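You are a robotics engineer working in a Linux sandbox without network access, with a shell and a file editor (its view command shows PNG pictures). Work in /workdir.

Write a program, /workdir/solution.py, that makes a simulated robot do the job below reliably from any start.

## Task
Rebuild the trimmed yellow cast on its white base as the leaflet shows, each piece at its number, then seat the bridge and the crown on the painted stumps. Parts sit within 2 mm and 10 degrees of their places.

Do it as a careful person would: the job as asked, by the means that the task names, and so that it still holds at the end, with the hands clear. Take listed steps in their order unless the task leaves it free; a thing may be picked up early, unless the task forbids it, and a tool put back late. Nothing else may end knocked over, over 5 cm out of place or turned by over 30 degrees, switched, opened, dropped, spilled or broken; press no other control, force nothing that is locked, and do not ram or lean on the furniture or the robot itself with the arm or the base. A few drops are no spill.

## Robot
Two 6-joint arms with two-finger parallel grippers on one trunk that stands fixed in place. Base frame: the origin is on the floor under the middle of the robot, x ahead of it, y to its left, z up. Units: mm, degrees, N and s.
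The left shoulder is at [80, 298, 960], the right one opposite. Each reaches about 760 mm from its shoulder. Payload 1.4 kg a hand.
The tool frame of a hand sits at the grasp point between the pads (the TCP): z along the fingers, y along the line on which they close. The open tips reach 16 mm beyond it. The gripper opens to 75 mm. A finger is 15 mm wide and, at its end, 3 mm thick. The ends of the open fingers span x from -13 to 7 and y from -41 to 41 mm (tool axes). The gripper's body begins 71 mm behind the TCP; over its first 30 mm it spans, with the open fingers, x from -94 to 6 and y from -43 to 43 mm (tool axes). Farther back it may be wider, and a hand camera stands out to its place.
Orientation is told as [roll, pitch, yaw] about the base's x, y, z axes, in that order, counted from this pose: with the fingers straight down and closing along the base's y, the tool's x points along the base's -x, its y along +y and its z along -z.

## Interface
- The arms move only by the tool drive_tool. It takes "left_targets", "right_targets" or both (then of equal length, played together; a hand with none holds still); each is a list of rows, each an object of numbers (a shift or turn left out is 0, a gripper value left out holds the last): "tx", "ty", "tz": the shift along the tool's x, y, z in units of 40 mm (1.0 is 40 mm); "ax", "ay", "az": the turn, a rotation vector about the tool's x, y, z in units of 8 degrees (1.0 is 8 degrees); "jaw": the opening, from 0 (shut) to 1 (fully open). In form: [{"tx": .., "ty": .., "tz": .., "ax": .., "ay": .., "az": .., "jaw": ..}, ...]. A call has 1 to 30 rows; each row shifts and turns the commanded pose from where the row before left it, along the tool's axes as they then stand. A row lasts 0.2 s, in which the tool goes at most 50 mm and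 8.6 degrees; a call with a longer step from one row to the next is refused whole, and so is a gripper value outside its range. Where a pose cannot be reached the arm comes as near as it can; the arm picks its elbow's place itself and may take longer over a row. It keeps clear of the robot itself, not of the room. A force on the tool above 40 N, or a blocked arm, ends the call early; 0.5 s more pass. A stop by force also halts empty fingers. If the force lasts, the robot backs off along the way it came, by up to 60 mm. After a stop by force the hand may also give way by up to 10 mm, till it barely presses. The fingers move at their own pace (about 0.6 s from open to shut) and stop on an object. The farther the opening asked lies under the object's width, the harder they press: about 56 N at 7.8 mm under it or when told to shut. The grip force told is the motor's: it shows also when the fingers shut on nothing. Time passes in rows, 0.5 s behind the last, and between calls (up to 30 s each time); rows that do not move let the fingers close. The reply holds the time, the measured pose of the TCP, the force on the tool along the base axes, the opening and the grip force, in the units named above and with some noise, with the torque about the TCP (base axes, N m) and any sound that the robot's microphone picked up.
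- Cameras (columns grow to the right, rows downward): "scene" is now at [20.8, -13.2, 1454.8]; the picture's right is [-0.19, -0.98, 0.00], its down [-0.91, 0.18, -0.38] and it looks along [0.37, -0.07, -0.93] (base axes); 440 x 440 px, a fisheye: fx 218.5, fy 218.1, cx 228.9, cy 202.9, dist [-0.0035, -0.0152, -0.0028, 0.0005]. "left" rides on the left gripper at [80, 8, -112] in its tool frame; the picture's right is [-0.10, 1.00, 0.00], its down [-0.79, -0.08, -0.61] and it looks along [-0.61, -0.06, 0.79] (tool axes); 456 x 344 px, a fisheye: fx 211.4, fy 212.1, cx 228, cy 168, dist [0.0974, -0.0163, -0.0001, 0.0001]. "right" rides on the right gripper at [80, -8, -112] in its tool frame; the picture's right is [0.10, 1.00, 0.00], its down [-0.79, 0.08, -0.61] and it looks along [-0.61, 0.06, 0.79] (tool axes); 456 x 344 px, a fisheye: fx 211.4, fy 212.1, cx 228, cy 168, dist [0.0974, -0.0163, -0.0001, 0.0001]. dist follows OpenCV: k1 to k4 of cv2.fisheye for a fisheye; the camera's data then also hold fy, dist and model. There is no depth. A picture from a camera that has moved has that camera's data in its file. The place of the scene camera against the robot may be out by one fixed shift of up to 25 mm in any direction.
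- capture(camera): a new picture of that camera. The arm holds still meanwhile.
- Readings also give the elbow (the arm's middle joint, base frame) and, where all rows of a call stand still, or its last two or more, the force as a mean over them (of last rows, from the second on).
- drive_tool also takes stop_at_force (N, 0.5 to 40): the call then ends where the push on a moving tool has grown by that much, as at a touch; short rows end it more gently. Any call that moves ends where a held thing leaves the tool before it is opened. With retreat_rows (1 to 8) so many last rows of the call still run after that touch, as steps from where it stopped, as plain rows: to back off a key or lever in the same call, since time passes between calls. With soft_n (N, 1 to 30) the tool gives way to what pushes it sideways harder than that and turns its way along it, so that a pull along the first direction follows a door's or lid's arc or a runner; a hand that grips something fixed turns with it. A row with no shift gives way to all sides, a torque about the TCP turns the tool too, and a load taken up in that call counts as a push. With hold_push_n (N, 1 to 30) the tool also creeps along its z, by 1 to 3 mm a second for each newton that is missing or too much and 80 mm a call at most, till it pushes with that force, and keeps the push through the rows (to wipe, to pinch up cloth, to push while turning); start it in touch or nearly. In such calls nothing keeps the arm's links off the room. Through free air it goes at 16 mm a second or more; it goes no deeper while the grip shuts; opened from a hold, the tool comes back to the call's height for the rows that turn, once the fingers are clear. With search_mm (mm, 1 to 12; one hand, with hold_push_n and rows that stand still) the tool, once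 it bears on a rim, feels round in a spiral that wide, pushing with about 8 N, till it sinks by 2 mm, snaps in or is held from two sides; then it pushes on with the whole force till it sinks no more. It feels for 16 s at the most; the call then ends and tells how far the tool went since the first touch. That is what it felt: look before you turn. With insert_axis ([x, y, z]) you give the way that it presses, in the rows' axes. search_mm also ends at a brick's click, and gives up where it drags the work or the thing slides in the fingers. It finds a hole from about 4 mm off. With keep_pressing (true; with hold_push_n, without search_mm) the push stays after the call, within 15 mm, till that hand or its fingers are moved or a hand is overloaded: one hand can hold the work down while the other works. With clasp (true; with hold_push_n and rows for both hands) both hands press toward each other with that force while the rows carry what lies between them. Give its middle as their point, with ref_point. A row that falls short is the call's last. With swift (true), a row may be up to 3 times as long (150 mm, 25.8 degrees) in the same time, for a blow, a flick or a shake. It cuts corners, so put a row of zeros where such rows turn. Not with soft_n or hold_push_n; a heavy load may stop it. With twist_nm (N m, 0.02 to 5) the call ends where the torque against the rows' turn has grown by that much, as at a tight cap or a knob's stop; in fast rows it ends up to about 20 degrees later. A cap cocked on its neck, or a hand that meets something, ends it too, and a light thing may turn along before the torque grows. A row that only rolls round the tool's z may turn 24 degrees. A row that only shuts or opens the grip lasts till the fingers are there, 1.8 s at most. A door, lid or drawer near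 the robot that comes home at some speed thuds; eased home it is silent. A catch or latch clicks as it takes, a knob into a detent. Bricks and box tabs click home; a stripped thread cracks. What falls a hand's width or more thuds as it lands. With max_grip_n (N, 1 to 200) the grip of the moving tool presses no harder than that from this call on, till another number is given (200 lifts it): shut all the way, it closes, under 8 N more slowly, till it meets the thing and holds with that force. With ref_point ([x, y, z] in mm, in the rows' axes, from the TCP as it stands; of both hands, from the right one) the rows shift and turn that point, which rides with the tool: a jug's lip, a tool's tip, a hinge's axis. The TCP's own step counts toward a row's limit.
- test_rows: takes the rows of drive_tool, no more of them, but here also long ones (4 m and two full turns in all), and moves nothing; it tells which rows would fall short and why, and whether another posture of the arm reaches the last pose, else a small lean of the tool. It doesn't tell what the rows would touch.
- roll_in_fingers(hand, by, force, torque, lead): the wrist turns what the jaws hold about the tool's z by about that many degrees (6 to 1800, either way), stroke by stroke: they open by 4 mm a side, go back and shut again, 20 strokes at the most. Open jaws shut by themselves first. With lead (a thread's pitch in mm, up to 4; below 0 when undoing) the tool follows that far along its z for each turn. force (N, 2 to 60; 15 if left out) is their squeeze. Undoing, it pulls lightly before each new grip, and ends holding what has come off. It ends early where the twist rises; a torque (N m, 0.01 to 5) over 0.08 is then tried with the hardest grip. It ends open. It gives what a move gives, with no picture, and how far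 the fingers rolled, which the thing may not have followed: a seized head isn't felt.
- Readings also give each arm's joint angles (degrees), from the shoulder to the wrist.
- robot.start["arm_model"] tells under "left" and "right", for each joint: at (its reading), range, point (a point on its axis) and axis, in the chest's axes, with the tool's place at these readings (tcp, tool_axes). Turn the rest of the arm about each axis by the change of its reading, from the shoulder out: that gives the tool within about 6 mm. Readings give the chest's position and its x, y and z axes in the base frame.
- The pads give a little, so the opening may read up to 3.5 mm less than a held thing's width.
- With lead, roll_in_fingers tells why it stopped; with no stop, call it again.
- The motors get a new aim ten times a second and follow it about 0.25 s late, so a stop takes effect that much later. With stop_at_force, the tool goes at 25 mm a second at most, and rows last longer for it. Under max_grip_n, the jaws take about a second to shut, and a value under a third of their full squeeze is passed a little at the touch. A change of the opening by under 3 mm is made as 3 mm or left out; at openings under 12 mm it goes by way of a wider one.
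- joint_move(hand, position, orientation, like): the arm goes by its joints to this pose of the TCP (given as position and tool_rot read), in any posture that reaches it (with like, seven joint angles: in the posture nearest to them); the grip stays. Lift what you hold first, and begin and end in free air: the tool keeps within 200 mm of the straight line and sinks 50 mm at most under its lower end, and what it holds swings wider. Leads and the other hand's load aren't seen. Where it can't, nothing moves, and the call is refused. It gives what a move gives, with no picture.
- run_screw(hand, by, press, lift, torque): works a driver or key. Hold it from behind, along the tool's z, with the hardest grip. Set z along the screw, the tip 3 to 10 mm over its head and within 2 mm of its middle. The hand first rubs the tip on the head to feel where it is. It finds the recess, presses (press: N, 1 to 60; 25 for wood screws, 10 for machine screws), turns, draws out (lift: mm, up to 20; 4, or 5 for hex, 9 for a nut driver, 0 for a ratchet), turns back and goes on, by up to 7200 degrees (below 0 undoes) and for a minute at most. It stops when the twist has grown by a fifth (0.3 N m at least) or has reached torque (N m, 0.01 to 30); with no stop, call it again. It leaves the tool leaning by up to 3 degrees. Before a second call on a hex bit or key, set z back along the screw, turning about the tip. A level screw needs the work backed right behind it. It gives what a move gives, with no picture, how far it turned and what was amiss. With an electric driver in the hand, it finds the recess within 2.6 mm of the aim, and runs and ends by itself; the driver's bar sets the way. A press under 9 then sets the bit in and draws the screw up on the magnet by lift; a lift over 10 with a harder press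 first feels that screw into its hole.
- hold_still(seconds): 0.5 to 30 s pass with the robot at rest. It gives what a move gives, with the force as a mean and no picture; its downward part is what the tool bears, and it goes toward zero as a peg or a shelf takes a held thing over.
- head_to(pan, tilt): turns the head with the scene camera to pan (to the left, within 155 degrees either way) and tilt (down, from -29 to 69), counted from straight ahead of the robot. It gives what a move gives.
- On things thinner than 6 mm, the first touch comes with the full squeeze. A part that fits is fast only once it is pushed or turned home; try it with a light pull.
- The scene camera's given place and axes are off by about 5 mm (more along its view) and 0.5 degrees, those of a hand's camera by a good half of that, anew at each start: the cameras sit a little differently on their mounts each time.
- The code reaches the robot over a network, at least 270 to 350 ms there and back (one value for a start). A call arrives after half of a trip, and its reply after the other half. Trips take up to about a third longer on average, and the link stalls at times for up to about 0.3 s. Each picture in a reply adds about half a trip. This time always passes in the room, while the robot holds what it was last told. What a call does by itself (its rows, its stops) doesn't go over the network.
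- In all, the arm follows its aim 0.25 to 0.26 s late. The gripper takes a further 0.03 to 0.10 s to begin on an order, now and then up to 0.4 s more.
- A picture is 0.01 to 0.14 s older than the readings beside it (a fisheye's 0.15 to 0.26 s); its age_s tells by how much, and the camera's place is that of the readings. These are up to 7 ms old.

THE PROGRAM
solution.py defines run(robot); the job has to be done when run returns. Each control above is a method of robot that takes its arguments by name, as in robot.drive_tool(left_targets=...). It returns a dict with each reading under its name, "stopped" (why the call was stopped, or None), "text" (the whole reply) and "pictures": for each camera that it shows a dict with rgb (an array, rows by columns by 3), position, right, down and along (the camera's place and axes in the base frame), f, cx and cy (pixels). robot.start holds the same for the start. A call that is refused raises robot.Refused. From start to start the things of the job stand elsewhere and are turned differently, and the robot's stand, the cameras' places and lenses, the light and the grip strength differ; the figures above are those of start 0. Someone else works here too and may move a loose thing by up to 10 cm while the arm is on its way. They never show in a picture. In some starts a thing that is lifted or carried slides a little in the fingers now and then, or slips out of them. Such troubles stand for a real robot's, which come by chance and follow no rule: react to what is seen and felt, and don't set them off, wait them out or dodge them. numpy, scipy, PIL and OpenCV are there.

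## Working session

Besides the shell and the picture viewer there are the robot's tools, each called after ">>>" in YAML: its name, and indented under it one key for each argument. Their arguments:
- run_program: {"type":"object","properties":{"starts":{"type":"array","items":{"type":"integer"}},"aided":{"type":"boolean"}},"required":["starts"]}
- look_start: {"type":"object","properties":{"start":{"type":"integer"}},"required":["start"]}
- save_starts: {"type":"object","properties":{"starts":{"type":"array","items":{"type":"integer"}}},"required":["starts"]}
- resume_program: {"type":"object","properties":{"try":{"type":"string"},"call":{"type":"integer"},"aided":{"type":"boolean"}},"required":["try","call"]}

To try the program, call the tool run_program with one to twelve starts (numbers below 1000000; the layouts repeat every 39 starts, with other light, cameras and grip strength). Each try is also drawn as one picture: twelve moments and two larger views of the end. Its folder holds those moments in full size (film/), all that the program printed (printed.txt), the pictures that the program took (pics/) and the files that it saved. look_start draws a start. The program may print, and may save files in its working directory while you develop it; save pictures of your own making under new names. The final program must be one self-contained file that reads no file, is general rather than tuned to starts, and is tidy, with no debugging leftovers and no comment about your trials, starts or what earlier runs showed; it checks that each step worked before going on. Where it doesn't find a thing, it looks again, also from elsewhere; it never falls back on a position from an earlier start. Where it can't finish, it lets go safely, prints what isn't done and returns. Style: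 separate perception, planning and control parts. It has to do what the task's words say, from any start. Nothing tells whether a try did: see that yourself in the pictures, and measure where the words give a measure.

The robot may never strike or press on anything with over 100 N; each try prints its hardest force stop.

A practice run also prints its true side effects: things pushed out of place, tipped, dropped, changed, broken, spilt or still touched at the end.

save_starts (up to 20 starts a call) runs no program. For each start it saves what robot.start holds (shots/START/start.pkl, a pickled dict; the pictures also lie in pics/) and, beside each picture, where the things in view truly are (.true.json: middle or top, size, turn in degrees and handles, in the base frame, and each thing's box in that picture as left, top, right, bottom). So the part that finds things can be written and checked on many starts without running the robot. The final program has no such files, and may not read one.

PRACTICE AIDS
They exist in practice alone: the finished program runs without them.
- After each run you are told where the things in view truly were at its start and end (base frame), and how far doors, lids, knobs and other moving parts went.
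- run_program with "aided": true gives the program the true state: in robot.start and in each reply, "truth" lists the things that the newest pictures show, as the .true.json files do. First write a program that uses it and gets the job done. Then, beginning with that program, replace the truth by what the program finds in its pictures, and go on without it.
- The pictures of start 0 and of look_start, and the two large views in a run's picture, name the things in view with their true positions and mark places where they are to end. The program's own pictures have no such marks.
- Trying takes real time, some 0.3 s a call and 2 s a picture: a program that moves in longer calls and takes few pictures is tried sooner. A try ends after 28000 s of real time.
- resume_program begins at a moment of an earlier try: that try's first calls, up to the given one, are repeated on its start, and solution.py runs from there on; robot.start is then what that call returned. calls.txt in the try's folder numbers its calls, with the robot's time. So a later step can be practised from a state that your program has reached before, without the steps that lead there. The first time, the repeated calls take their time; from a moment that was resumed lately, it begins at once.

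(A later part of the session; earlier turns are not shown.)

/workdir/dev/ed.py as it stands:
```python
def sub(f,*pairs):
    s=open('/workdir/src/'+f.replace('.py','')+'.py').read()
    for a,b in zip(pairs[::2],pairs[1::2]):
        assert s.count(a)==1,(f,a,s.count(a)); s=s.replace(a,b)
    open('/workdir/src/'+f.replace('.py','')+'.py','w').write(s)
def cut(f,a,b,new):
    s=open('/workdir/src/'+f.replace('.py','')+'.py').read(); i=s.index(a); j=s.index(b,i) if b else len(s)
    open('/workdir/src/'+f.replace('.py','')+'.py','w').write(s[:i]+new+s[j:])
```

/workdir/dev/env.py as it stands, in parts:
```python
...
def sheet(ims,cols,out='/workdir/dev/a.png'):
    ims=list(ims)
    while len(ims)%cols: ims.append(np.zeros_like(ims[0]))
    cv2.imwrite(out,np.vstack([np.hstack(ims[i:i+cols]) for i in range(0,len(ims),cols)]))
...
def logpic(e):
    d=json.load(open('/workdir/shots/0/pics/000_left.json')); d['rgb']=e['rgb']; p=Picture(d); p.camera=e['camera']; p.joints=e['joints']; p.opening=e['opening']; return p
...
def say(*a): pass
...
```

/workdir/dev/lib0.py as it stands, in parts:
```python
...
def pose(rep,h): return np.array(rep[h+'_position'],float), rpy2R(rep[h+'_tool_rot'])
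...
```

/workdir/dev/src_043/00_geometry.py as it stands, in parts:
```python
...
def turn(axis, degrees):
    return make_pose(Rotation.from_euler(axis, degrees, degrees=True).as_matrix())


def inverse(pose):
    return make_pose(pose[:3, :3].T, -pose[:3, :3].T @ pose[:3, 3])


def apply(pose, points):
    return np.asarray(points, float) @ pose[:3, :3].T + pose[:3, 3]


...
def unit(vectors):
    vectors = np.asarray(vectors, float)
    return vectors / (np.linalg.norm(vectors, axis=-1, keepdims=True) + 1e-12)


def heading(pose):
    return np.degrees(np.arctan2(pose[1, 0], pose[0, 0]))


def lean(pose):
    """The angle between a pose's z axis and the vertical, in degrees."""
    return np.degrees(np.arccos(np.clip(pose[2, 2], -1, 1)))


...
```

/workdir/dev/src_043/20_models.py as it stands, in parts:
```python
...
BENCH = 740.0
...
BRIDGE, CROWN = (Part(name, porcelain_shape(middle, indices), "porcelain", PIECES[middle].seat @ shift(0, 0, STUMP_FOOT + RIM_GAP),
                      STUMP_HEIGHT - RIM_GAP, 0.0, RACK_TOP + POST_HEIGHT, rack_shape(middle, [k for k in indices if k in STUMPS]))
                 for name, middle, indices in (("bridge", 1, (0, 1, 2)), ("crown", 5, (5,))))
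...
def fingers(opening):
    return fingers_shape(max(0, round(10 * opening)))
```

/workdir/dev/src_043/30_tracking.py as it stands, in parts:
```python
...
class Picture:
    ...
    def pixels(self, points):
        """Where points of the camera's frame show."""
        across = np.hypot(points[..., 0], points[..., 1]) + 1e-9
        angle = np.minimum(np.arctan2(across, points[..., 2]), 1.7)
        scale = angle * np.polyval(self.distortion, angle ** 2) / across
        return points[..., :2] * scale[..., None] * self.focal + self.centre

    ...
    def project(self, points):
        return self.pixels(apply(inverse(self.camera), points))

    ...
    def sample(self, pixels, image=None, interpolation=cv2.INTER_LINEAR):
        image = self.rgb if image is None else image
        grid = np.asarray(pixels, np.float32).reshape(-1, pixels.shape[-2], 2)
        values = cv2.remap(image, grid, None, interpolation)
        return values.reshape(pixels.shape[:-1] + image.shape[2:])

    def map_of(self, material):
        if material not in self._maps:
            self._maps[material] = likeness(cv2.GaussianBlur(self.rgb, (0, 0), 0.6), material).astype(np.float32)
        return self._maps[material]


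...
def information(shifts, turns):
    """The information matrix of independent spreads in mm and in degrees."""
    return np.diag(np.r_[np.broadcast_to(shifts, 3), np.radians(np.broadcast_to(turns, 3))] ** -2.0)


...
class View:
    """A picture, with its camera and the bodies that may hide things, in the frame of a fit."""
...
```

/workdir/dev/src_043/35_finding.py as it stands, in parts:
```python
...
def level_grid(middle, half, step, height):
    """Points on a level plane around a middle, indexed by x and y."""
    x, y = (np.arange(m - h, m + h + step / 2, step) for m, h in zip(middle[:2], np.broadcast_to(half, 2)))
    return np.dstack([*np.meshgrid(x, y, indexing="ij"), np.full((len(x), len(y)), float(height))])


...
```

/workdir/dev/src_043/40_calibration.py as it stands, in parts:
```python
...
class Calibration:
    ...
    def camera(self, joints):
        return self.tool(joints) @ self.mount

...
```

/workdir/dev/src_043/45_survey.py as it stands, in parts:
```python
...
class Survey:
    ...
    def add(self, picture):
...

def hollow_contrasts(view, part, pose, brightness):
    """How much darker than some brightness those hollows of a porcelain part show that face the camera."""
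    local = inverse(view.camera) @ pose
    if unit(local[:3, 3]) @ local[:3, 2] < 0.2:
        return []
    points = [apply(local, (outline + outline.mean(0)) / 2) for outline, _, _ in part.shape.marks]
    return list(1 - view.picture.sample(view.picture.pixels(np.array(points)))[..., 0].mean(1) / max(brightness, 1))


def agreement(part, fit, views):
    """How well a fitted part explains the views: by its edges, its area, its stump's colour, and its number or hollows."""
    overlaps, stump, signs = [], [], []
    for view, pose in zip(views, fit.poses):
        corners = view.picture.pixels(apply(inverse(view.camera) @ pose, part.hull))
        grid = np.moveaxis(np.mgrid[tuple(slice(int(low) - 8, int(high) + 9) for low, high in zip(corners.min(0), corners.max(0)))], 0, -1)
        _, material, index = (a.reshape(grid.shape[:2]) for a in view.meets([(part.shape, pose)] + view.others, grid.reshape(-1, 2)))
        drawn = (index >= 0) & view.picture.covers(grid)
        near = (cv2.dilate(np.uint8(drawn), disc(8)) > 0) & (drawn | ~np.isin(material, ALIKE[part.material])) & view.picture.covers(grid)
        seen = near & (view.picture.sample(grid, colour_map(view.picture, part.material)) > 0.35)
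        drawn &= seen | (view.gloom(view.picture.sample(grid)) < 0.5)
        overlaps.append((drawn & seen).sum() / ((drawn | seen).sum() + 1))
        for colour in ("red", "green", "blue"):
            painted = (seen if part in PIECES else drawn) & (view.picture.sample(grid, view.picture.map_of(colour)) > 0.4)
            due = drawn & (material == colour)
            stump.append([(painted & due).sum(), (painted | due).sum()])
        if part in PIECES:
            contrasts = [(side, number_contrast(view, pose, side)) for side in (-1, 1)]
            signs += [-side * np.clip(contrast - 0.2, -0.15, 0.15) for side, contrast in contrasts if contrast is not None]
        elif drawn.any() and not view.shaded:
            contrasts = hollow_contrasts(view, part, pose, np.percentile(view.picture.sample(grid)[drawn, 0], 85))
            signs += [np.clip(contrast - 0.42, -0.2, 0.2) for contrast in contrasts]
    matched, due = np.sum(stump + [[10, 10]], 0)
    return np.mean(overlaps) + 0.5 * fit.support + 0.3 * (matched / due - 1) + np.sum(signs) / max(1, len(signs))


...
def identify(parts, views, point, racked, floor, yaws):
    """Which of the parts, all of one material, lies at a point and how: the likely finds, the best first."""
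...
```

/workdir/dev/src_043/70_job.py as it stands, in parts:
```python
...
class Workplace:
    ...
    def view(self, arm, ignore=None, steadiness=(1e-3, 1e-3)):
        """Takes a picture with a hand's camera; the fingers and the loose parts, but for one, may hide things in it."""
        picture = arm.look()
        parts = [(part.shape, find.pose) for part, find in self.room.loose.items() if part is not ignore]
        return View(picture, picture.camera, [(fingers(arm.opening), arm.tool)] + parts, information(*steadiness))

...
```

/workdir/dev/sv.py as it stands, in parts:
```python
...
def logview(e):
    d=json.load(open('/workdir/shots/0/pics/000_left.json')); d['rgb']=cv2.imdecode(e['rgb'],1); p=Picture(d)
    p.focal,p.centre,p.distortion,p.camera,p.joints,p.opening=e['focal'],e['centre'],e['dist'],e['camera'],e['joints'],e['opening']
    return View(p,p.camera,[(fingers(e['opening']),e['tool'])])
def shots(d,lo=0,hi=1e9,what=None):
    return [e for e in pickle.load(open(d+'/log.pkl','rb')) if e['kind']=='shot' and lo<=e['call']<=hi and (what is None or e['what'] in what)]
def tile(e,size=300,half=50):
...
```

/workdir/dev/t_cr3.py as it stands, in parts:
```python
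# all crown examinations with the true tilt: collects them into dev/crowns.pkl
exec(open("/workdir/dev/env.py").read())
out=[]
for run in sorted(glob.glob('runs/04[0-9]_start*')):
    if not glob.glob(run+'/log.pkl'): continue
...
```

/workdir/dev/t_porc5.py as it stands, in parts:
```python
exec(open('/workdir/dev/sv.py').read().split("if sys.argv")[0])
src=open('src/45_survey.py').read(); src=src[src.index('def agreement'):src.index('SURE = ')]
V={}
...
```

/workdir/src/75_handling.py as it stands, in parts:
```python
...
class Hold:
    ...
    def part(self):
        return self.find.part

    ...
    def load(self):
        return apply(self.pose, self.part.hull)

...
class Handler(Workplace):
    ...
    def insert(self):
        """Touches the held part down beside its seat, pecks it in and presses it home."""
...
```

View /workdir/dev/a.png

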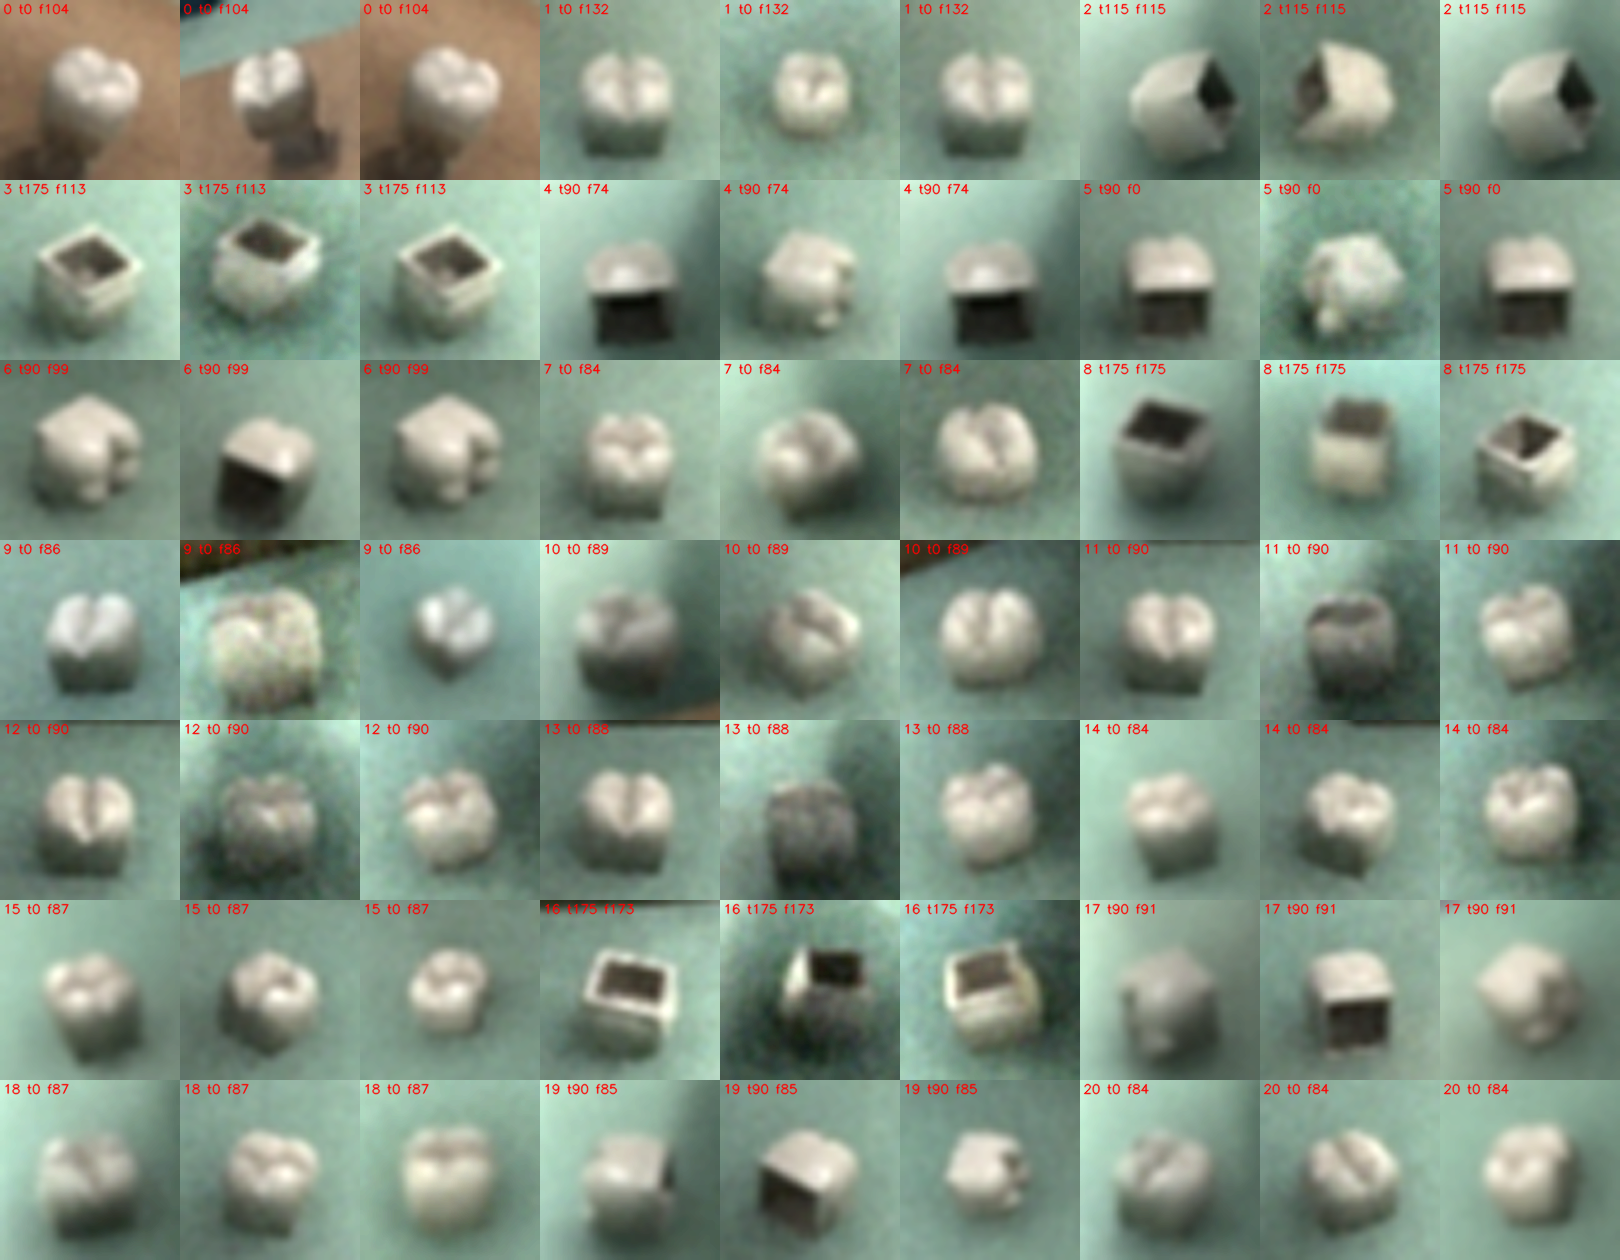

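```bash
cd /workdir && sed -n 85,178p src/00_geometry.py; sed -n 1,175p src/30_tracking.py
```

```text
def middle_of(points):
    return (points.min(0) + points.max(0)) / 2


def unit(vectors):
    vectors = np.asarray(vectors, float)
    return vectors / (np.linalg.norm(vectors, axis=-1, keepdims=True) + 1e-12)


def heading(pose):
    return np.degrees(np.arctan2(pose[1, 0], pose[0, 0]))


def lean(pose):
    """The angle between a pose's z axis and the vertical, in degrees."""
    return np.degrees(np.arccos(np.clip(pose[2, 2], -1, 1)))


class Shape:
    """A rigid thing: a union of convex parts, with points sampled along its edges.

    parts are (points, material); marks are (outline, normal, material), for the patches
    that lie in a face, with their outline running anticlockwise about the normal.
    """

    def __init__(self, parts, marks=(), spacing=0.9):
        self.parts = [np.asarray(points, float) for points, _ in parts]
        self.materials = [material for _, material in parts]
        self.marks = [(np.asarray(o, float), np.asarray(n, float), m) for o, n, m in marks]
        self.corners = np.vstack(self.parts + [outline for outline, _, _ in self.marks])
        self.planes, self.spheres, edges, first = [], [], [], 0
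        for points, material in zip(self.parts, self.materials):
            hull = ConvexHull(points)
            self.planes.append(np.unique(hull.equations.round(5), axis=0))
            middle = middle_of(points)
            self.spheres.append((middle, np.linalg.norm(points - middle, axis=1).max()))
            for face, (triangle, others) in enumerate(zip(hull.simplices, hull.neighbors)):
                for k, other in enumerate(others):
                    n1, n2 = hull.equations[face, :3], hull.equations[other, :3]
                    if other > face and n1 @ n2 < 0.9995:
                        i, j = np.delete(triangle, k) + first
                        edges.append((i, j, n1, n2, material, len(self.planes) - 1))
            first += len(points)
        for outline, normal, material in self.marks:
            for k in range(len(outline)):
                edges.append((first + k, first + (k + 1) % len(outline), normal, normal, material, -1))
            first += len(outline)
        self._sample(edges, spacing)

    def _sample(self, edges, spacing):
        rows = []
        for i, j, *rest in edges:
            length = np.linalg.norm(self.corners[j] - self.corners[i])
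            count = max(1, round(length / spacing))
            rows += [(i, j, (k + 0.5) / count, length / count, *rest) for k in range(count)]
        i, j, fraction, length, n1, n2, material, part = map(np.array, zip(*rows))
        points = self.corners[i] + fraction[:, None] * (self.corners[j] - self.corners[i])

        def buried(offsets):
            inside = [((points + 0.03 * offsets) @ planes[:, :3].T + planes[:, 3]).max(1) < 0 for planes in self.planes]
            return np.any([mask & (part != index) for index, mask in enumerate(inside)], 0) & (part >= 0)

        keep = ~buried(unit(n1 + n2))
        n1, n2 = (np.where(buried(a - b)[:, None], unit(b + 0.2 * a), a) for a, b in ((n1, n2), (n2, n1)))
        rounded = np.array([len(corners) > 16 for corners in self.parts])[part]
        self.sharp = (((n1 * n2).sum(1) < 0.85) & ~rounded & (material != "black"))[keep]
        self.ends, self.fraction = np.c_[i, j][keep], fraction[keep]
        self.points, self.length = points[keep], length[keep]
        self.tangent = unit(self.corners[j] - self.corners[i])[keep]
        self.to_corner = (np.minimum(fraction, 1 - fraction)
                          * np.linalg.norm(self.corners[j] - self.corners[i], axis=1))[keep]
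        self.n1, self.n2, self.material, self.part = n1[keep], n2[keep], material[keep], part[keep]

    def distance(self, points):
        """About how far points of the shape's frame are from it."""
        return np.min([(points @ planes[:, :3].T + planes[:, 3]).max(-1) for planes in self.planes], 0)

    def cast(self, origin, directions):
        """For unit rays in the shape's frame: the distance to the first part met, and that part."""
        nearest = np.full(len(directions), np.inf)
        which = np.full(len(directions), -1)
        for index, (planes, (middle, radius)) in enumerate(zip(self.planes, self.spheres)):
            offset = middle - origin
            near = np.flatnonzero(offset @ offset - (directions @ offset) ** 2 < radius ** 2)
            if not len(near):
                continue
            slope = directions[near] @ planes[:, :3].T
            crossing = -(planes[:, :3] @ origin + planes[:, 3]) / np.where(slope == 0, 1e-12, slope)
            enter = np.where(slope < 0, crossing, -np.inf).max(1)
            leave = np.where(slope >= 0, crossing, np.inf).min(1)
            hit = (enter < leave) & (enter > 0) & (enter < nearest[near])
            nearest[near[hit]], which[near[hit]] = enter[hit], index
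        return nearest, which


# ======================================================================================
# Perception: pictures, and the fit of a known shape to their edges.
# ======================================================================================

# Middle and spread of log(red / green) and log(blue / green), for each kind of surface.
CHROMA = {
    "yellow": ((0.11, -0.74), (0.15, 0.30)),
    "white": ((0.01, -0.02), (0.09, 0.11)),
    "porcelain": ((0.05, -0.10), (0.10, 0.15)),
    "bench": ((-0.20, -0.10), (0.10, 0.11)),
    "wood": ((0.21, -0.25), (0.09, 0.11)),
    "red": ((1.00, -0.20), (0.55, 0.30)),
    "green": ((-0.80, -0.50), (0.42, 0.28)),
    "blue": ((-0.50, 0.55), (0.35, 0.35)),
}


def likeness(rgb, material):
    """How far colours look like that surface, from 0 to 1; strong light bleaches the yellow."""
    middle, spread = CHROMA[material]
    rgb = np.maximum(rgb, 0) + 4
    red, blue = (np.log(rgb[..., channel] / rgb[..., 1]) - due for channel, due in zip((0, 2), middle))
    if material == "yellow":
        bleached = np.clip((rgb[..., 1] - 195) / 35, 0, 1)
        blue = np.minimum(blue, 0) + np.maximum(blue - 0.3 * bleached, 0) * (1 + 0.5 * bleached)
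    off = (red / spread[0]) ** 2 + (blue / spread[1]) ** 2
    darkest = 20 if np.hypot(*middle) < 0.5 else 8
    return np.clip((rgb.max(-1) - darkest) / 16, 0, 1) / (1 + (off / 1.2) ** 2)


class Picture:
    """A fisheye picture and the pose of its camera."""

    def __init__(self, data, white=(1, 1, 1)):
        self.rgb = np.asarray(data["rgb"], np.float32) / np.float32(white)
        self.focal = np.array([data["f"], data["fy"]])
        self.centre = np.array([data["cx"], data["cy"]])
        self.distortion = list(data["dist"])[::-1] + [1.0]
        axes = np.array([data["right"], data["down"], data["along"]]).T
        self.camera = make_pose(Rotation.from_matrix(axes).as_matrix(), data["position"])
        self.bright = max(np.percentile(self.rgb[::4, ::4].max(-1), 90), 140)
        self.joints = None
        self.opening = None
        self._maps = {}

    def balanced(self, white):
        self.rgb, self._maps = self.rgb / np.float32(white), {}
        return self

    def pixels(self, points):
        """Where points of the camera's frame show."""
        across = np.hypot(points[..., 0], points[..., 1]) + 1e-9
        angle = np.minimum(np.arctan2(across, points[..., 2]), 1.7)
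        scale = angle * np.polyval(self.distortion, angle ** 2) / across
        return points[..., :2] * scale[..., None] * self.focal + self.centre

    def rays(self, pixels):
        """The unit rays through pixels, in the camera's frame."""
        plane = (np.asarray(pixels, float) - self.centre) / self.focal
        radius = angle = np.hypot(plane[..., 0], plane[..., 1]) + 1e-9
        for _ in range(6):
            angle = radius / np.polyval(self.distortion, angle ** 2)
        return np.concatenate([plane * (np.sin(angle) / radius)[..., None], np.cos(angle)[..., None]], -1)

    def project(self, points):
        return self.pixels(apply(inverse(self.camera), points))

    def on_level(self, pixels, height):
        """Where the rays through pixels meet a level plane."""
        rays = self.rays(pixels) @ self.camera[:3, :3].T
        return self.camera[:3, 3] + rays * (height - self.camera[2, 3]) / np.minimum(rays[..., 2:], -1e-6)

    def covers(self, pixels, border=3):
        size = np.array(self.rgb.shape[1::-1])
        return (((pixels >= border) & (pixels <= size - 1 - border)).all(-1)
                & (np.linalg.norm(pixels - self.centre, axis=-1) < 228 - border))

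    def sample(self, pixels, image=None, interpolation=cv2.INTER_LINEAR):
        image = self.rgb if image is None else image
        grid = np.asarray(pixels, np.float32).reshape(-1, pixels.shape[-2], 2)
        values = cv2.remap(image, grid, None, interpolation)
        return values.reshape(pixels.shape[:-1] + image.shape[2:])

    def map_of(self, material):
        if material not in self._maps:
            self._maps[material] = likeness(cv2.GaussianBlur(self.rgb, (0, 0), 0.6), material).astype(np.float32)
        return self._maps[material]


def nudged(pose, change):
    """The pose shifted, and turned about its own origin, along the axes of its parent frame."""
    return make_pose(from_twist(change)[:3, :3] @ pose[:3, :3], pose[:3, 3] + change[:3])


def change_between(a, b):
    return np.r_[b[:3, 3] - a[:3, 3], Rotation.from_matrix(b[:3, :3] @ a[:3, :3].T).as_rotvec()]


def information(shifts, turns):
    """The information matrix of independent spreads in mm and in degrees."""
    return np.diag(np.r_[np.broadcast_to(shifts, 3), np.radians(np.broadcast_to(turns, 3))] ** -2.0)


@dataclass
class View:
    """A picture, with its camera and the bodies that may hide things, in the frame of a fit."""
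    picture: Picture
    camera: np.ndarray
    others: list = field(default_factory=list)
    steadiness: np.ndarray = field(default_factory=lambda: information(1e-3, 1e-3))
    shaded: bool = False

    def gloom(self, rgb):
        """How far colours are too dark to tell anything, if the thing sought is in the hand's shade."""
        return np.clip(4 - 12 * rgb.max(-1) / self.picture.bright, 0, 1) * self.shaded

    def meets(self, bodies, pixels):
        """The distance to the first of the bodies along each pixel's ray, its material and part."""
        rays = self.picture.rays(pixels) @ self.camera[:3, :3].T
        nearest = np.full(len(rays), np.inf)
        material, part = np.full(len(rays), "", "U8"), np.full(len(rays), -1)
        for index, (shape, pose) in enumerate(bodies):
            distance, which = shape.cast(apply(inverse(pose), self.camera[:3, 3]), rays @ pose[:3, :3])
            nearer = distance < nearest
            nearest[nearer] = distance[nearer]
            material[nearer] = np.array(shape.materials)[which[nearer]]
            part[nearer] = which[nearer] if index == 0 else -1
        return nearest, material, part


class Edges:
    """The edges that a view shows within some pixels of those of a shape at a guessed pose."""

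    STEP, PEAKS, NOISE, CLUTTER = 0.5, 3, 0.3, 0.06

    def __init__(self, view, shape, pose, reach):
        self.view, self.shape = view, shape
        self._choose(pose)
        self.offsets = np.zeros((len(self.index), self.PEAKS))
        self.scores = np.zeros((len(self.index), self.PEAKS))
        if len(self.index):
            self._measure(reach)

    def _pixels(self, pose, points):
        return self.view.picture.pixels(apply(inverse(self.view.camera) @ pose, points))

    def _choose(self, pose):
        """Keeps the outline, the sharp creases and the marks, as far as nothing hides them."""
        shape, picture = self.shape, self.view.picture
        sight = apply(inverse(pose), self.view.camera[:3, 3]) - shape.points
        facing = np.stack([(normal * unit(sight)).sum(1) for normal in (shape.n1, shape.n2)])
        outline = (facing[0] > 0) != (facing[1] > 0)
        mark = (shape.part < 0) & (facing[0] > 0.15)
        crease = (facing.min(0) > 0.15) & shape.sharp
        index = np.flatnonzero((outline | mark | crease) & (shape.material != "hidden"))
        points, tangent = shape.points[index], shape.tangent[index]
        distance = np.linalg.norm(sight[index], axis=1)
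        pixels = self._pixels(pose, points)
        along = (self._pixels(pose, points + 0.1 * tangent) - pixels) / 0.1
        outward = np.where(mark[index, None], np.cross(tangent, shape.n1[index]), (shape.n1 + shape.n2)[index])
        normal = unit(along)[:, ::-1] * [1, -1]
        normal *= np.sign(((self._pixels(pose, points + 0.1 * outward) - pixels) * normal).sum(1))[:, None]
        bodies = [(shape, pose)] + self.view.others
        probes = np.vstack([pixels - 0.5 * normal, pixels + 1.2 * normal])
        depth, material, part = (np.split(a, 2) for a in self.view.meets(bodies, probes))
        own = np.where(mark[index], part[0], shape.part[index])
        hidden = [(depth[k] < distance - 1.5) & ((part[k] != own) | (part[k] < 0)) for k in (0, 1)]
        scale = np.linalg.norm(along, axis=1)
        keep = ~hidden[0] & ~hidden[1] & picture.covers(pixels)
        keep &= outline[index] | (shape.to_corner[index] * scale > 0.8)
        self.index, self.pixels, self.normal = index[keep], pixels[keep], normal[keep]
        self.material, self.behind = shape.material[self.index], material[1][keep]
        self.faint = self.material == self.behind
```

```bash
cd /workdir && cp -r src dev/src_043b && cat > dev/t_cr5.py <<'E'
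exec(open("/workdir/dev/env.py").read())
C=pickle.load(open('dev/crowns.pkl','rb')); ims=[]
for k in eval(sys.argv[1]):
    o=C[k]
    for rgb,cam,op,tool in (o['views']*3)[:3]:
        p=logpic(dict(rgb=rgb,camera=cam,joints=None,opening=op)); uv=p.project(np.array([o['truth']['centre']],float))[0]
        m=cv2.GaussianBlur(p.map_of('porcelain'),(0,0),4); y,x=np.ogrid[:344,:456]; m=m*(np.hypot(x-uv[0],y-uv[1])<14); y,x=np.unravel_index(m.argmax(),m.shape)
        c=cv2.getRectSubPix(cv2.GaussianBlur(p.rgb,(0,0),0.7),(36,36),(float(x),float(y)))+4
        br=np.percentile(c[10:26,10:26,0],85)
        dark=np.clip((0.62-c[...,0]/br)/0.17,0,1); warm=np.clip((np.log(c[...,0]/c[...,1])+0.04)/0.08,0,1)
        im=np.clip(c*235/br*0.85,0,255); h=(dark*warm)[...,None]; im=im*(1-h)+h*np.array([255,0,255])
        im=cv2.resize(np.uint8(im),(144,144),interpolation=cv2.INTER_NEAREST)[::-1,::-1,::-1].copy()
        cv2.putText(im,'%d t%d'%(k,o['truth']['tilt']),(3,13),0,.42,(0,0,255),1,cv2.LINE_AA); ims.append(im)
sheet(ims,12)
E
python dev/t_cr5.py "range(2,42)"
```

```text
(no output)
```

View /workdir/dev/a.png

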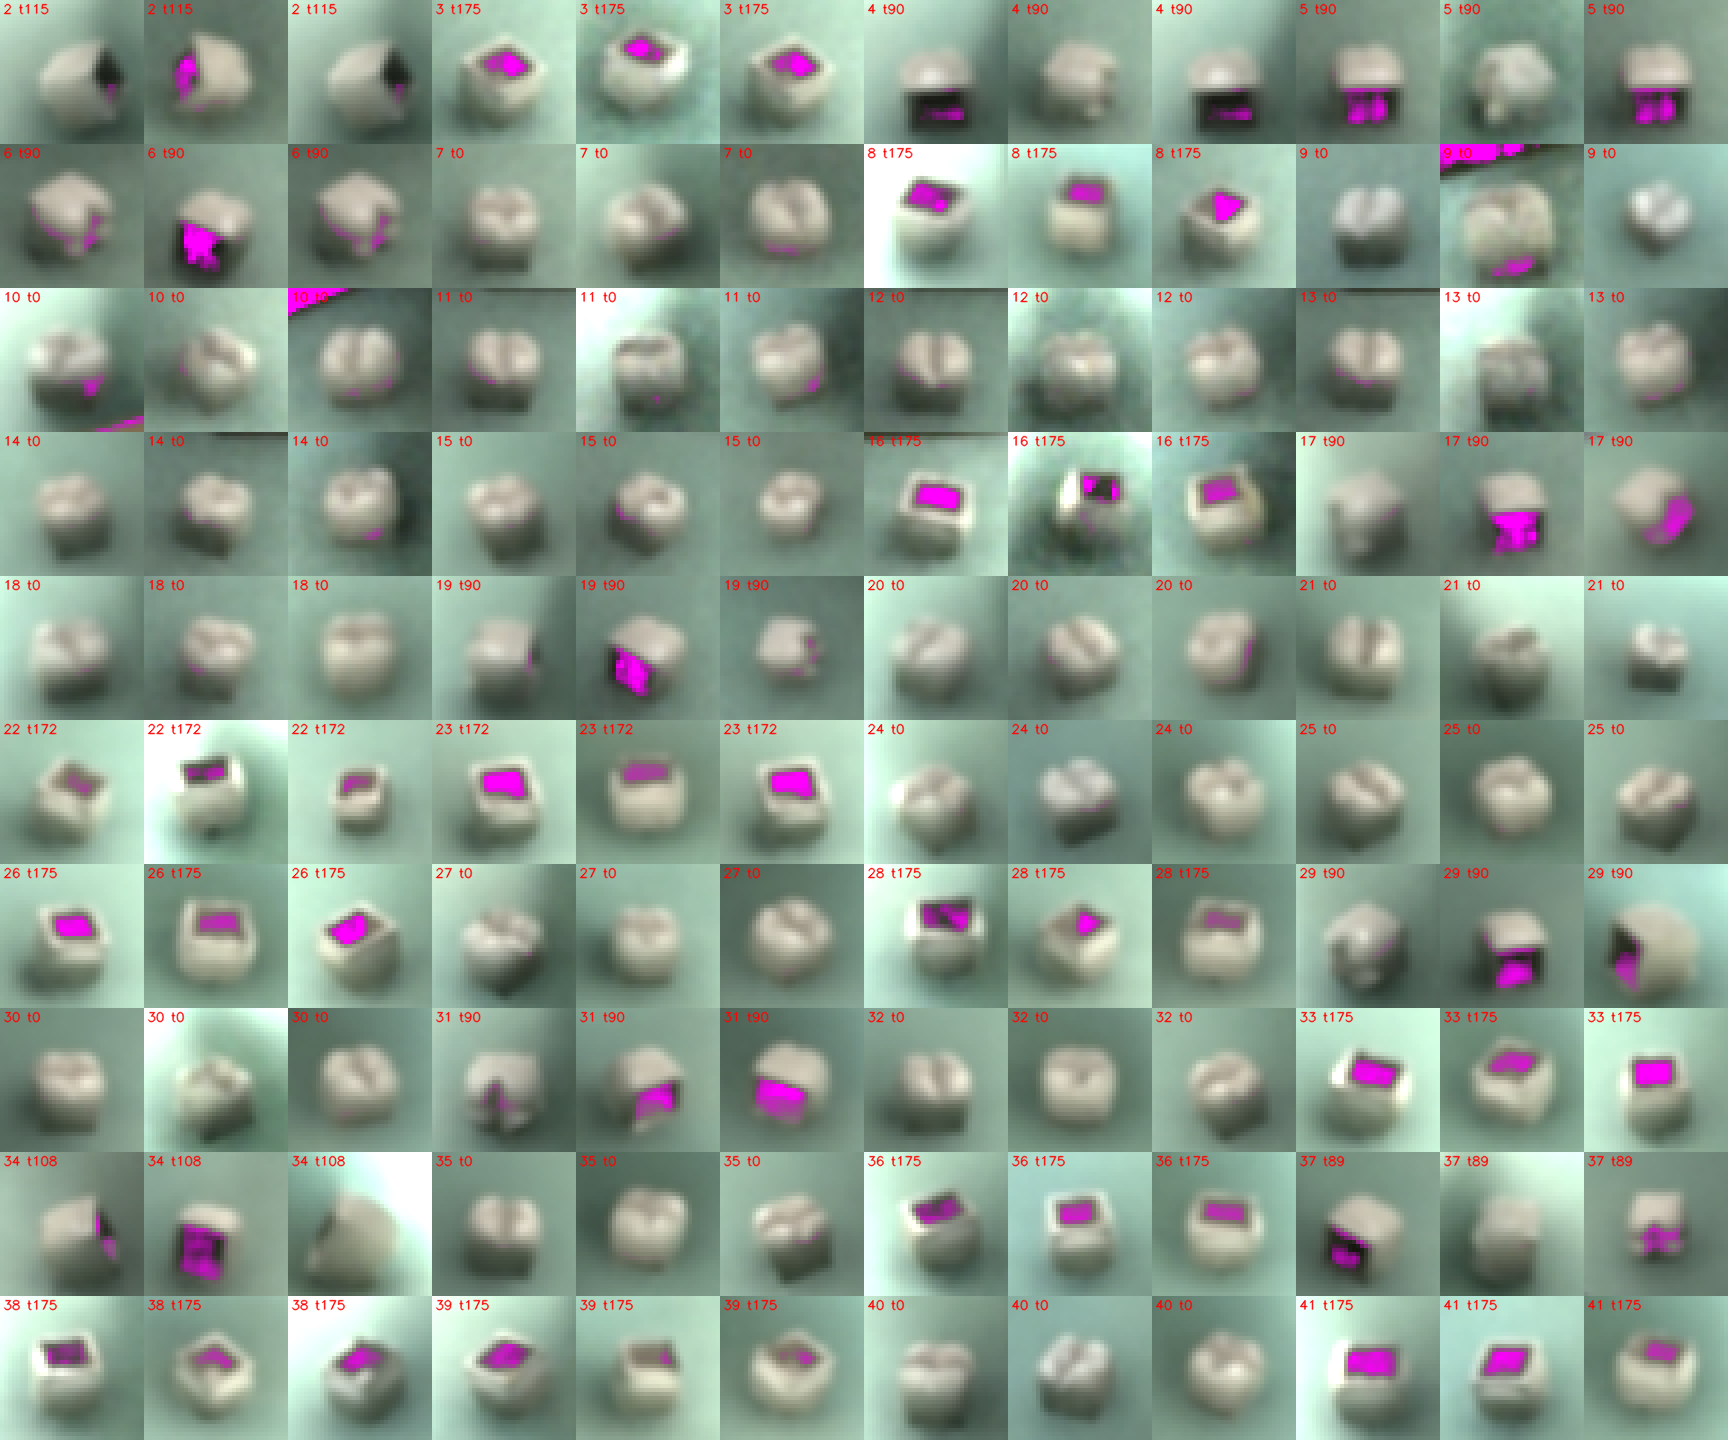

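```bash
cd /workdir && cat dev/ed.py | head -20 && python - <<'E'
import sys; sys.path.insert(0,'dev'); from ed import *
cut('45_survey','def hollow_contrasts','def agreement','''def hollowness(view, part, pose, brightness):
    """How much darker than some brightness, and less green than a shaded wall, the hollows show that face the camera."""
    local = inverse(view.camera) @ pose
    if unit(local[:3, 3]) @ local[:3, 2] < 0.2:
        return []
    points = [apply(local, (outline + outline.mean(0)) / 2) for outline, _, _ in part.shape.marks]
    red, green, _ = view.picture.sample(view.picture.pixels(np.array(points))).mean(1).T + 4
    return list(1 - red / (brightness + 4) + 2.5 * np.clip(np.log(red / green), -0.2, 0.06))


''')
sub('45_survey','''            contrasts = hollow_contrasts(view, part, pose, np.percentile(view.picture.sample(grid)[drawn, 0], 85))
            signs += [np.clip(contrast - 0.42, -0.2, 0.2) for contrast in contrasts]
''','''            brightness = np.percentile(view.picture.sample(grid)[drawn, 0], 85)
            signs += [np.clip(2 * (value - 0.5), -0.3, 0.3) for value in hollowness(view, part, pose, brightness)]
''')
E
cat > dev/t_cr6.py <<'E'
exec(open("/workdir/dev/env.py").read())
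C=pickle.load(open('dev/crowns.pkl','rb')); bad=0
for k in eval(sys.argv[1]):
    o=C[k]; views=[]; point=o['point']
    for rgb,cam,op,tool in o['views']:
        p=logpic(dict(rgb=rgb,camera=cam,joints=None,opening=op)); views.append(View(p,cam,[(fingers(op),tool)],information(2.5,1.0)))
    t0=time.time(); F=identify([CROWN],views,np.r_[o['truth']['centre'][:2],744.5],False,BENCH,range(0,360,12)); t=o['truth']
    best={}
    for f in F: best.setdefault(int(np.digitize(lean(f.pose),[30,102,150])),f)
    f=F[0]; sides=[unit(v.camera[:3,3]-f.middle) for v in views]
    print(k,'t%d'%t['tilt'],'f%d'%lean(f.pose),'OK ' if abs(lean(f.pose)-t['tilt'])<16 else 'BAD',[round(float(best[c].score),2) for c in sorted(best)],'face %.1f'%max(-f.pose[:3,2]@s for s in sides),'yaw %d'%((heading(f.pose)-t['yaw']+90)%180-90) if t['tilt']<5 else '','%.0fs'%(time.time()-t0))
E
(python dev/t_cr6.py "range(1,21)" > /tmp/a.txt & python dev/t_cr6.py "range(21,42)" > /tmp/b.txt; wait; cat /tmp/a.txt /tmp/b.txt | cut -c1-100)
```

```text
def sub(f,*pairs):
    s=open('/workdir/src/'+f.replace('.py','')+'.py').read()
    for a,b in zip(pairs[::2],pairs[1::2]):
        assert s.count(a)==1,(f,a,s.count(a)); s=s.replace(a,b)
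    open('/workdir/src/'+f.replace('.py','')+'.py','w').write(s)
def cut(f,a,b,new):
    s=open('/workdir/src/'+f.replace('.py','')+'.py').read(); i=s.index(a); j=s.index(b,i) if b else len(s)
    open('/workdir/src/'+f.replace('.py','')+'.py','w').write(s[:i]+new+s[j:])
1 t0 f81 BAD [1.04, 1.05, 1.0, 0.67] face -0.3 yaw -31 2s
2 t115 f111 OK  [1.1, 1.05, 1.36, 0.72] face 0.4  2s
3 t175 f164 OK  [0.87, 0.88, 1.03, 1.11] face 0.8  2s
4 t90 f92 OK  [0.85, 1.17, 0.91, 0.57] face 0.8  2s
5 t90 f87 OK  [1.06, 1.37, 1.06, 0.66] face 0.7  2s
6 t90 f91 OK  [0.99, 1.31, 1.27, 0.63] face 0.7  2s
7 t0 f0 OK  [0.99, 0.75, 0.66, 0.52] face -0.4 yaw -4 3s
8 t175 f175 OK  [0.9, 0.63, 0.68, 1.23] face 0.7  3s
9 t0 f0 OK  [0.93, 0.92, 0.66, 0.51] face -0.5 yaw 1 3s
10 t0 f0 OK  [1.03, 0.89, 0.7, 0.67] face -0.6 yaw 79 3s
11 t0 f0 OK  [1.0, 0.79, 0.65, 0.58] face -0.6 yaw -1 3s
12 t0 f0 OK  [1.01, 0.84, 0.65, 0.57] face -0.6 yaw 9 3s
13 t0 f0 OK  [0.96, 0.79, 0.82, 0.58] face -0.6 yaw -2 3s
14 t0 f0 OK  [1.02, 0.78, 0.75, 0.59] face -0.6 yaw 5 3s
15 t0 f0 OK  [1.0, 0.82, 0.73, 0.62] face -0.6 yaw -89 3s
16 t175 f172 OK  [0.83, 0.55, 0.74, 1.09] face 0.8  3s
17 t90 f89 OK  [1.11, 1.44, 0.88, 0.68] face 0.7  3s
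18 t0 f0 OK  [1.01, 0.72, 0.68, 0.66] face -0.5 yaw 0 3s
19 t90 f88 OK  [1.14, 1.42, 0.99, 0.72] face 0.6  3s
20 t0 f0 OK  [0.99, 0.78, 0.67, 0.59] face -0.6 yaw -88 3s
21 t0 f0 OK  [0.93, 0.56, 0.64, 0.6] face -0.6 yaw -87 3s
22 t172 f171 OK  [0.79, 0.49, 0.59, 1.0] face 0.7  3s
23 t172 f144 BAD [1.0, 0.99, 1.14, 1.1] face 1.0  2s
24 t0 f0 OK  [1.08, 0.83, 0.73, 0.7] face -0.7 yaw 86 3s
25 t0 f0 OK  [0.9, 0.67, 0.6, 0.56] face -0.6 yaw -16 3s
26 t175 f171 OK  [0.91, 0.62, 0.69, 1.19] face 0.7  3s
27 t0 f0 OK  [0.99, 0.8, 0.67, 0.53] face -0.6 yaw -81 3s
28 t175 f176 OK  [0.92, 0.62, 0.65, 1.1] face 0.7  3s
29 t90 f89 OK  [1.04, 1.36, 0.87, 0.63] face 0.7  3s
30 t0 f0 OK  [0.9, 0.61, 0.58, 0.46] face -0.6 yaw -3 3s
31 t90 f87 OK  [1.1, 1.38, 0.8, 0.69] face 0.7  3s
32 t0 f0 OK  [0.89, 0.63, 0.63, 0.51] face -0.5 yaw -20 3s
33 t175 f176 OK  [0.82, 0.55, 0.67, 1.19] face 0.7  3s
34 t108 f108 OK  [0.92, 1.01, 1.26, 0.57] face 0.9  3s
35 t0 f0 OK  [0.97, 0.63, 0.65, 0.6] face -0.7 yaw 0 3s
36 t175 f174 OK  [0.92, 0.77, 0.67, 1.18] face 0.7  3s
37 t89 f93 OK  [0.92, 1.37, 0.54] face 0.7  3s
38 t175 f176 OK  [0.96, 0.93, 0.63, 1.04] face 0.7  3s
39 t175 f170 OK  [0.93, 0.7, 0.67, 1.05] face 0.8  3s
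40 t0 f0 OK  [0.96, 0.65, 0.65, 0.58] face -0.6 yaw -3 3s
41 t175 f175 OK  [0.99, 0.7, 0.95, 1.25] face 0.7  3s
```

```bash
cd /workdir && cat > dev/t_top.py <<'E'
exec(open("/workdir/dev/sv.py").read())
data=[]
for run in sorted(glob.glob('runs/04[0-9]_start*')):
    if not glob.glob(run+'/log.pkl'): continue
    for e in shots(run,what=['sight','check']):
        if e['parts'] and e['parts'][0][0] is CROWN and lean(e['parts'][0][1])<5 and e.get('truth') and e['score']>1.0:
            t=[t for t in e['truth'] if 'crown' in t['name']]
            if not t or t[0]['tilt']>3: continue
            T=e['parts'][0][1]; dy=(t[0]['yaw']-heading(T)+180)%360-180
            if abs((dy+45)%90-45)>12: continue
            T=T@turn('z',90*round(dy/90)); v=logview(e)
            d=unit(apply(inverse(T),v.camera[:3,3]))
            g=apply(T,level_grid((0,0),7,0.25,6.3)); im=v.picture.sample(v.picture.project(g),interpolation=cv2.INTER_CUBIC)
            data.append((run[5:],e['call'],d,im/np.percentile(im[14:43,14:43,0],85),np.linalg.norm(v.camera[:3,3]-T[:3,3])))
pickle.dump(data,open('dev/tops.pkl','wb')); print(len(data))
ims=[]
az=np.array([np.degrees(np.arctan2(d[2][1],d[2][0])) for d in data]); el=np.array([d[2][2] for d in data])
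for lo,hi in ((0,.6),(.6,.8),(.8,1)):
  for a in range(0,360,45):
    k=np.flatnonzero((np.abs((az-a+180)%360-180)<22.5)&(el>lo)&(el<=hi))
    im=np.mean([data[i][3] for i in k],0) if len(k) else np.zeros_like(data[0][3])
    im=cv2.resize(np.uint8(np.clip(im*215,0,255)).transpose(1,0,2)[::-1,:,::-1],(200,200),interpolation=cv2.INTER_CUBIC).copy()
    cv2.putText(im,'az%d n%d'%(a,len(k)),(3,13),0,.42,(0,0,255),1,cv2.LINE_AA); ims.append(im)
sheet(ims,8)
E
python dev/t_top.py; grep -n "def level_grid" -A8 src/*.py
```

```text
153
src/35_finding.py:7:def level_grid(middle, half, step, height):
src/35_finding.py-8-    """Points on a level plane around a middle, indexed by x and y."""
src/35_finding.py-9-    x, y = (np.arange(m - h, m + h + step / 2, step) for m, h in zip(middle[:2], np.broadcast_to(half, 2)))
src/35_finding.py-10-    return np.dstack([*np.meshgrid(x, y, indexing="ij"), np.full((len(x), len(y)), float(height))])
src/35_finding.py-11-
src/35_finding.py-12-
src/35_finding.py-13-def find_white_disc(picture, middle, half):
src/35_finding.py-14-    """The likeliest middle of the base: a white disc that has bench or wood around it."""
src/35_finding.py-15-    step = 2.5
```

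View /workdir/dev/a.png

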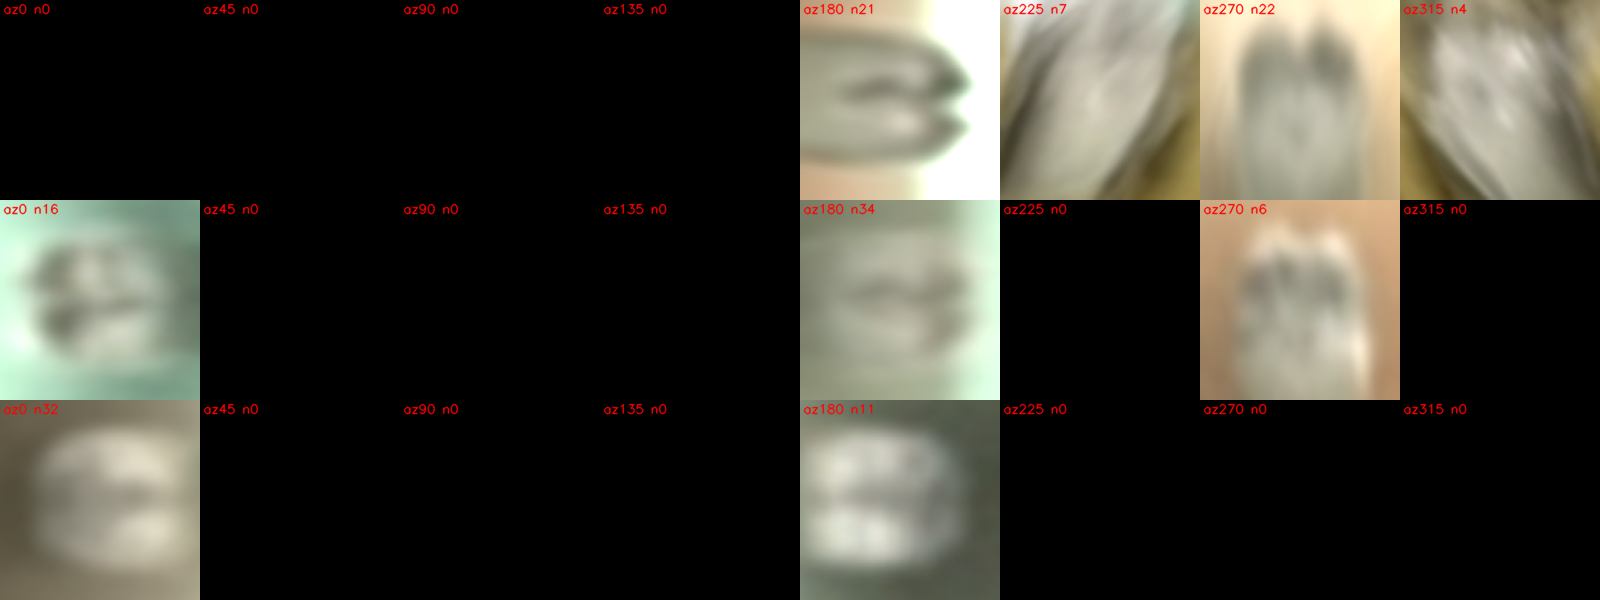

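```bash
cd /workdir && python - <<'E'
import sys; sys.path.insert(0,'dev'); from ed import *
sub('45_survey','def agreement','''def groove_contrast(view, pose):
    """How much more a groove shows along the top of an upright crown than across it."""
    points = apply(inverse(view.camera) @ pose, level_grid((0, 0), 3.0, 0.5, 6.0))
    shades = np.log(view.picture.sample(view.picture.pixels(points))[..., 0] + 4)
    along, across = ((line[:-8] + line[8:]) / 2 - line[4:-4] for line in (shades[2:-2].mean(0), shades[:, 2:-2].mean(1)))
    return along.max() - across.max()


def agreement''',
'''            signs += [np.clip(2 * (value - 0.5), -0.3, 0.3) for value in hollowness(view, part, pose, brightness)]
''','''            signs += [np.clip(2 * (value - 0.5), -0.3, 0.3) for value in hollowness(view, part, pose, brightness)]
            if part is CROWN and lean(pose) < 15:
                signs.append(0.1 + np.clip(groove_contrast(view, pose), -0.08, 0.08))
''')
E
(python dev/t_cr6.py "range(1,21)" > /tmp/a.txt & python dev/t_cr6.py "range(21,42)" > /tmp/b.txt; wait; cat /tmp/a.txt /tmp/b.txt | grep -E "t0|BAD" | cut -c1-100)
cat > dev/t_depth.py <<'E'
exec(open("/workdir/dev/env.py").read())
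for run in sorted(glob.glob('runs/043_start*')):
    if not glob.glob(run+'/log.pkl'): continue
    L=pickle.load(open(run+'/log.pkl','rb')); picks=[int(l.split()[0]) for l in open(run+'/say.txt') if ' pick ' in l]; out=[]; done=set()
    for e in L:
        if e['kind']=='shot' and e['what']=='held' and e['call']-3 in picks:
            p=e['parts'][0][0]
            if p in (CROWN,BRIDGE) and p not in done:
                done.add(p); c=apply(e['held'],(0,0,3.9)); out.append('%s x%.1f z%.1f'%(p.name,c[0],c[2]))
    print(run[9:],out)
E
python dev/t_depth.py
```

```text
1 t0 f0 OK  [1.14, 1.05, 1.0, 0.67] face -0.7 yaw 0 2s
7 t0 f0 OK  [1.11, 0.75, 0.66, 0.52] face -0.4 yaw -4 3s
9 t0 f0 OK  [1.07, 0.92, 0.66, 0.51] face -0.5 yaw 1 3s
10 t0 f0 OK  [1.19, 0.89, 0.7, 0.67] face -0.6 yaw -17 3s
11 t0 f0 OK  [1.17, 0.79, 0.65, 0.58] face -0.6 yaw -1 3s
12 t0 f0 OK  [1.15, 0.84, 0.65, 0.57] face -0.6 yaw 9 3s
13 t0 f0 OK  [1.09, 0.79, 0.82, 0.58] face -0.6 yaw -2 3s
14 t0 f0 OK  [1.15, 0.78, 0.75, 0.59] face -0.6 yaw 5 3s
15 t0 f0 OK  [1.17, 0.83, 0.72, 0.6] face -0.6 yaw 0 3s
18 t0 f0 OK  [1.18, 0.72, 0.68, 0.66] face -0.5 yaw 0 3s
20 t0 f0 OK  [1.14, 0.78, 0.67, 0.59] face -0.6 yaw 13 3s
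21 t0 f0 OK  [1.09, 0.56, 0.64, 0.6] face -0.6 yaw 3 3s
23 t172 f144 BAD [1.1, 0.99, 1.14, 1.1] face 1.0  2s
24 t0 f0 OK  [1.2, 0.83, 0.73, 0.7] face -0.7 yaw -4 3s
25 t0 f0 OK  [1.07, 0.67, 0.6, 0.56] face -0.6 yaw -16 3s
27 t0 f0 OK  [1.16, 0.8, 0.67, 0.53] face -0.6 yaw 0 3s
30 t0 f0 OK  [1.05, 0.61, 0.58, 0.46] face -0.6 yaw -3 3s
32 t0 f0 OK  [1.01, 0.63, 0.63, 0.51] face -0.5 yaw -20 3s
35 t0 f0 OK  [1.13, 0.63, 0.65, 0.6] face -0.7 yaw 0 3s
38 t175 f0 BAD [1.04, 0.93, 0.63, 1.04] face -0.6  3s
39 t175 f0 BAD [1.06, 0.7, 0.67, 1.05] face -0.6  3s
40 t0 f0 OK  [1.1, 0.65, 0.65, 0.58] face -0.6 yaw -3 3s
start10 ['bridge x-2.8 z12.7', 'crown x-2.6 z12.4']
start11 []
start14 ['bridge x-1.8 z16.4', 'crown x0.9 z13.7']
start16 []
start17 ['bridge x-2.4 z12.8', 'crown x0.5 z14.9']
start18 ['bridge x-2.0 z12.8', 'crown x3.3 z14.7']
start4 ['bridge x-2.4 z12.5', 'crown x1.9 z14.5']
start5 ['bridge x-1.0 z13.0', 'crown x8.2 z15.0']
start6 ['bridge x-1.2 z12.8', 'crown x3.6 z13.7']
start9 ['bridge x-1.6 z11.5', 'crown x-0.2 z12.4']
```

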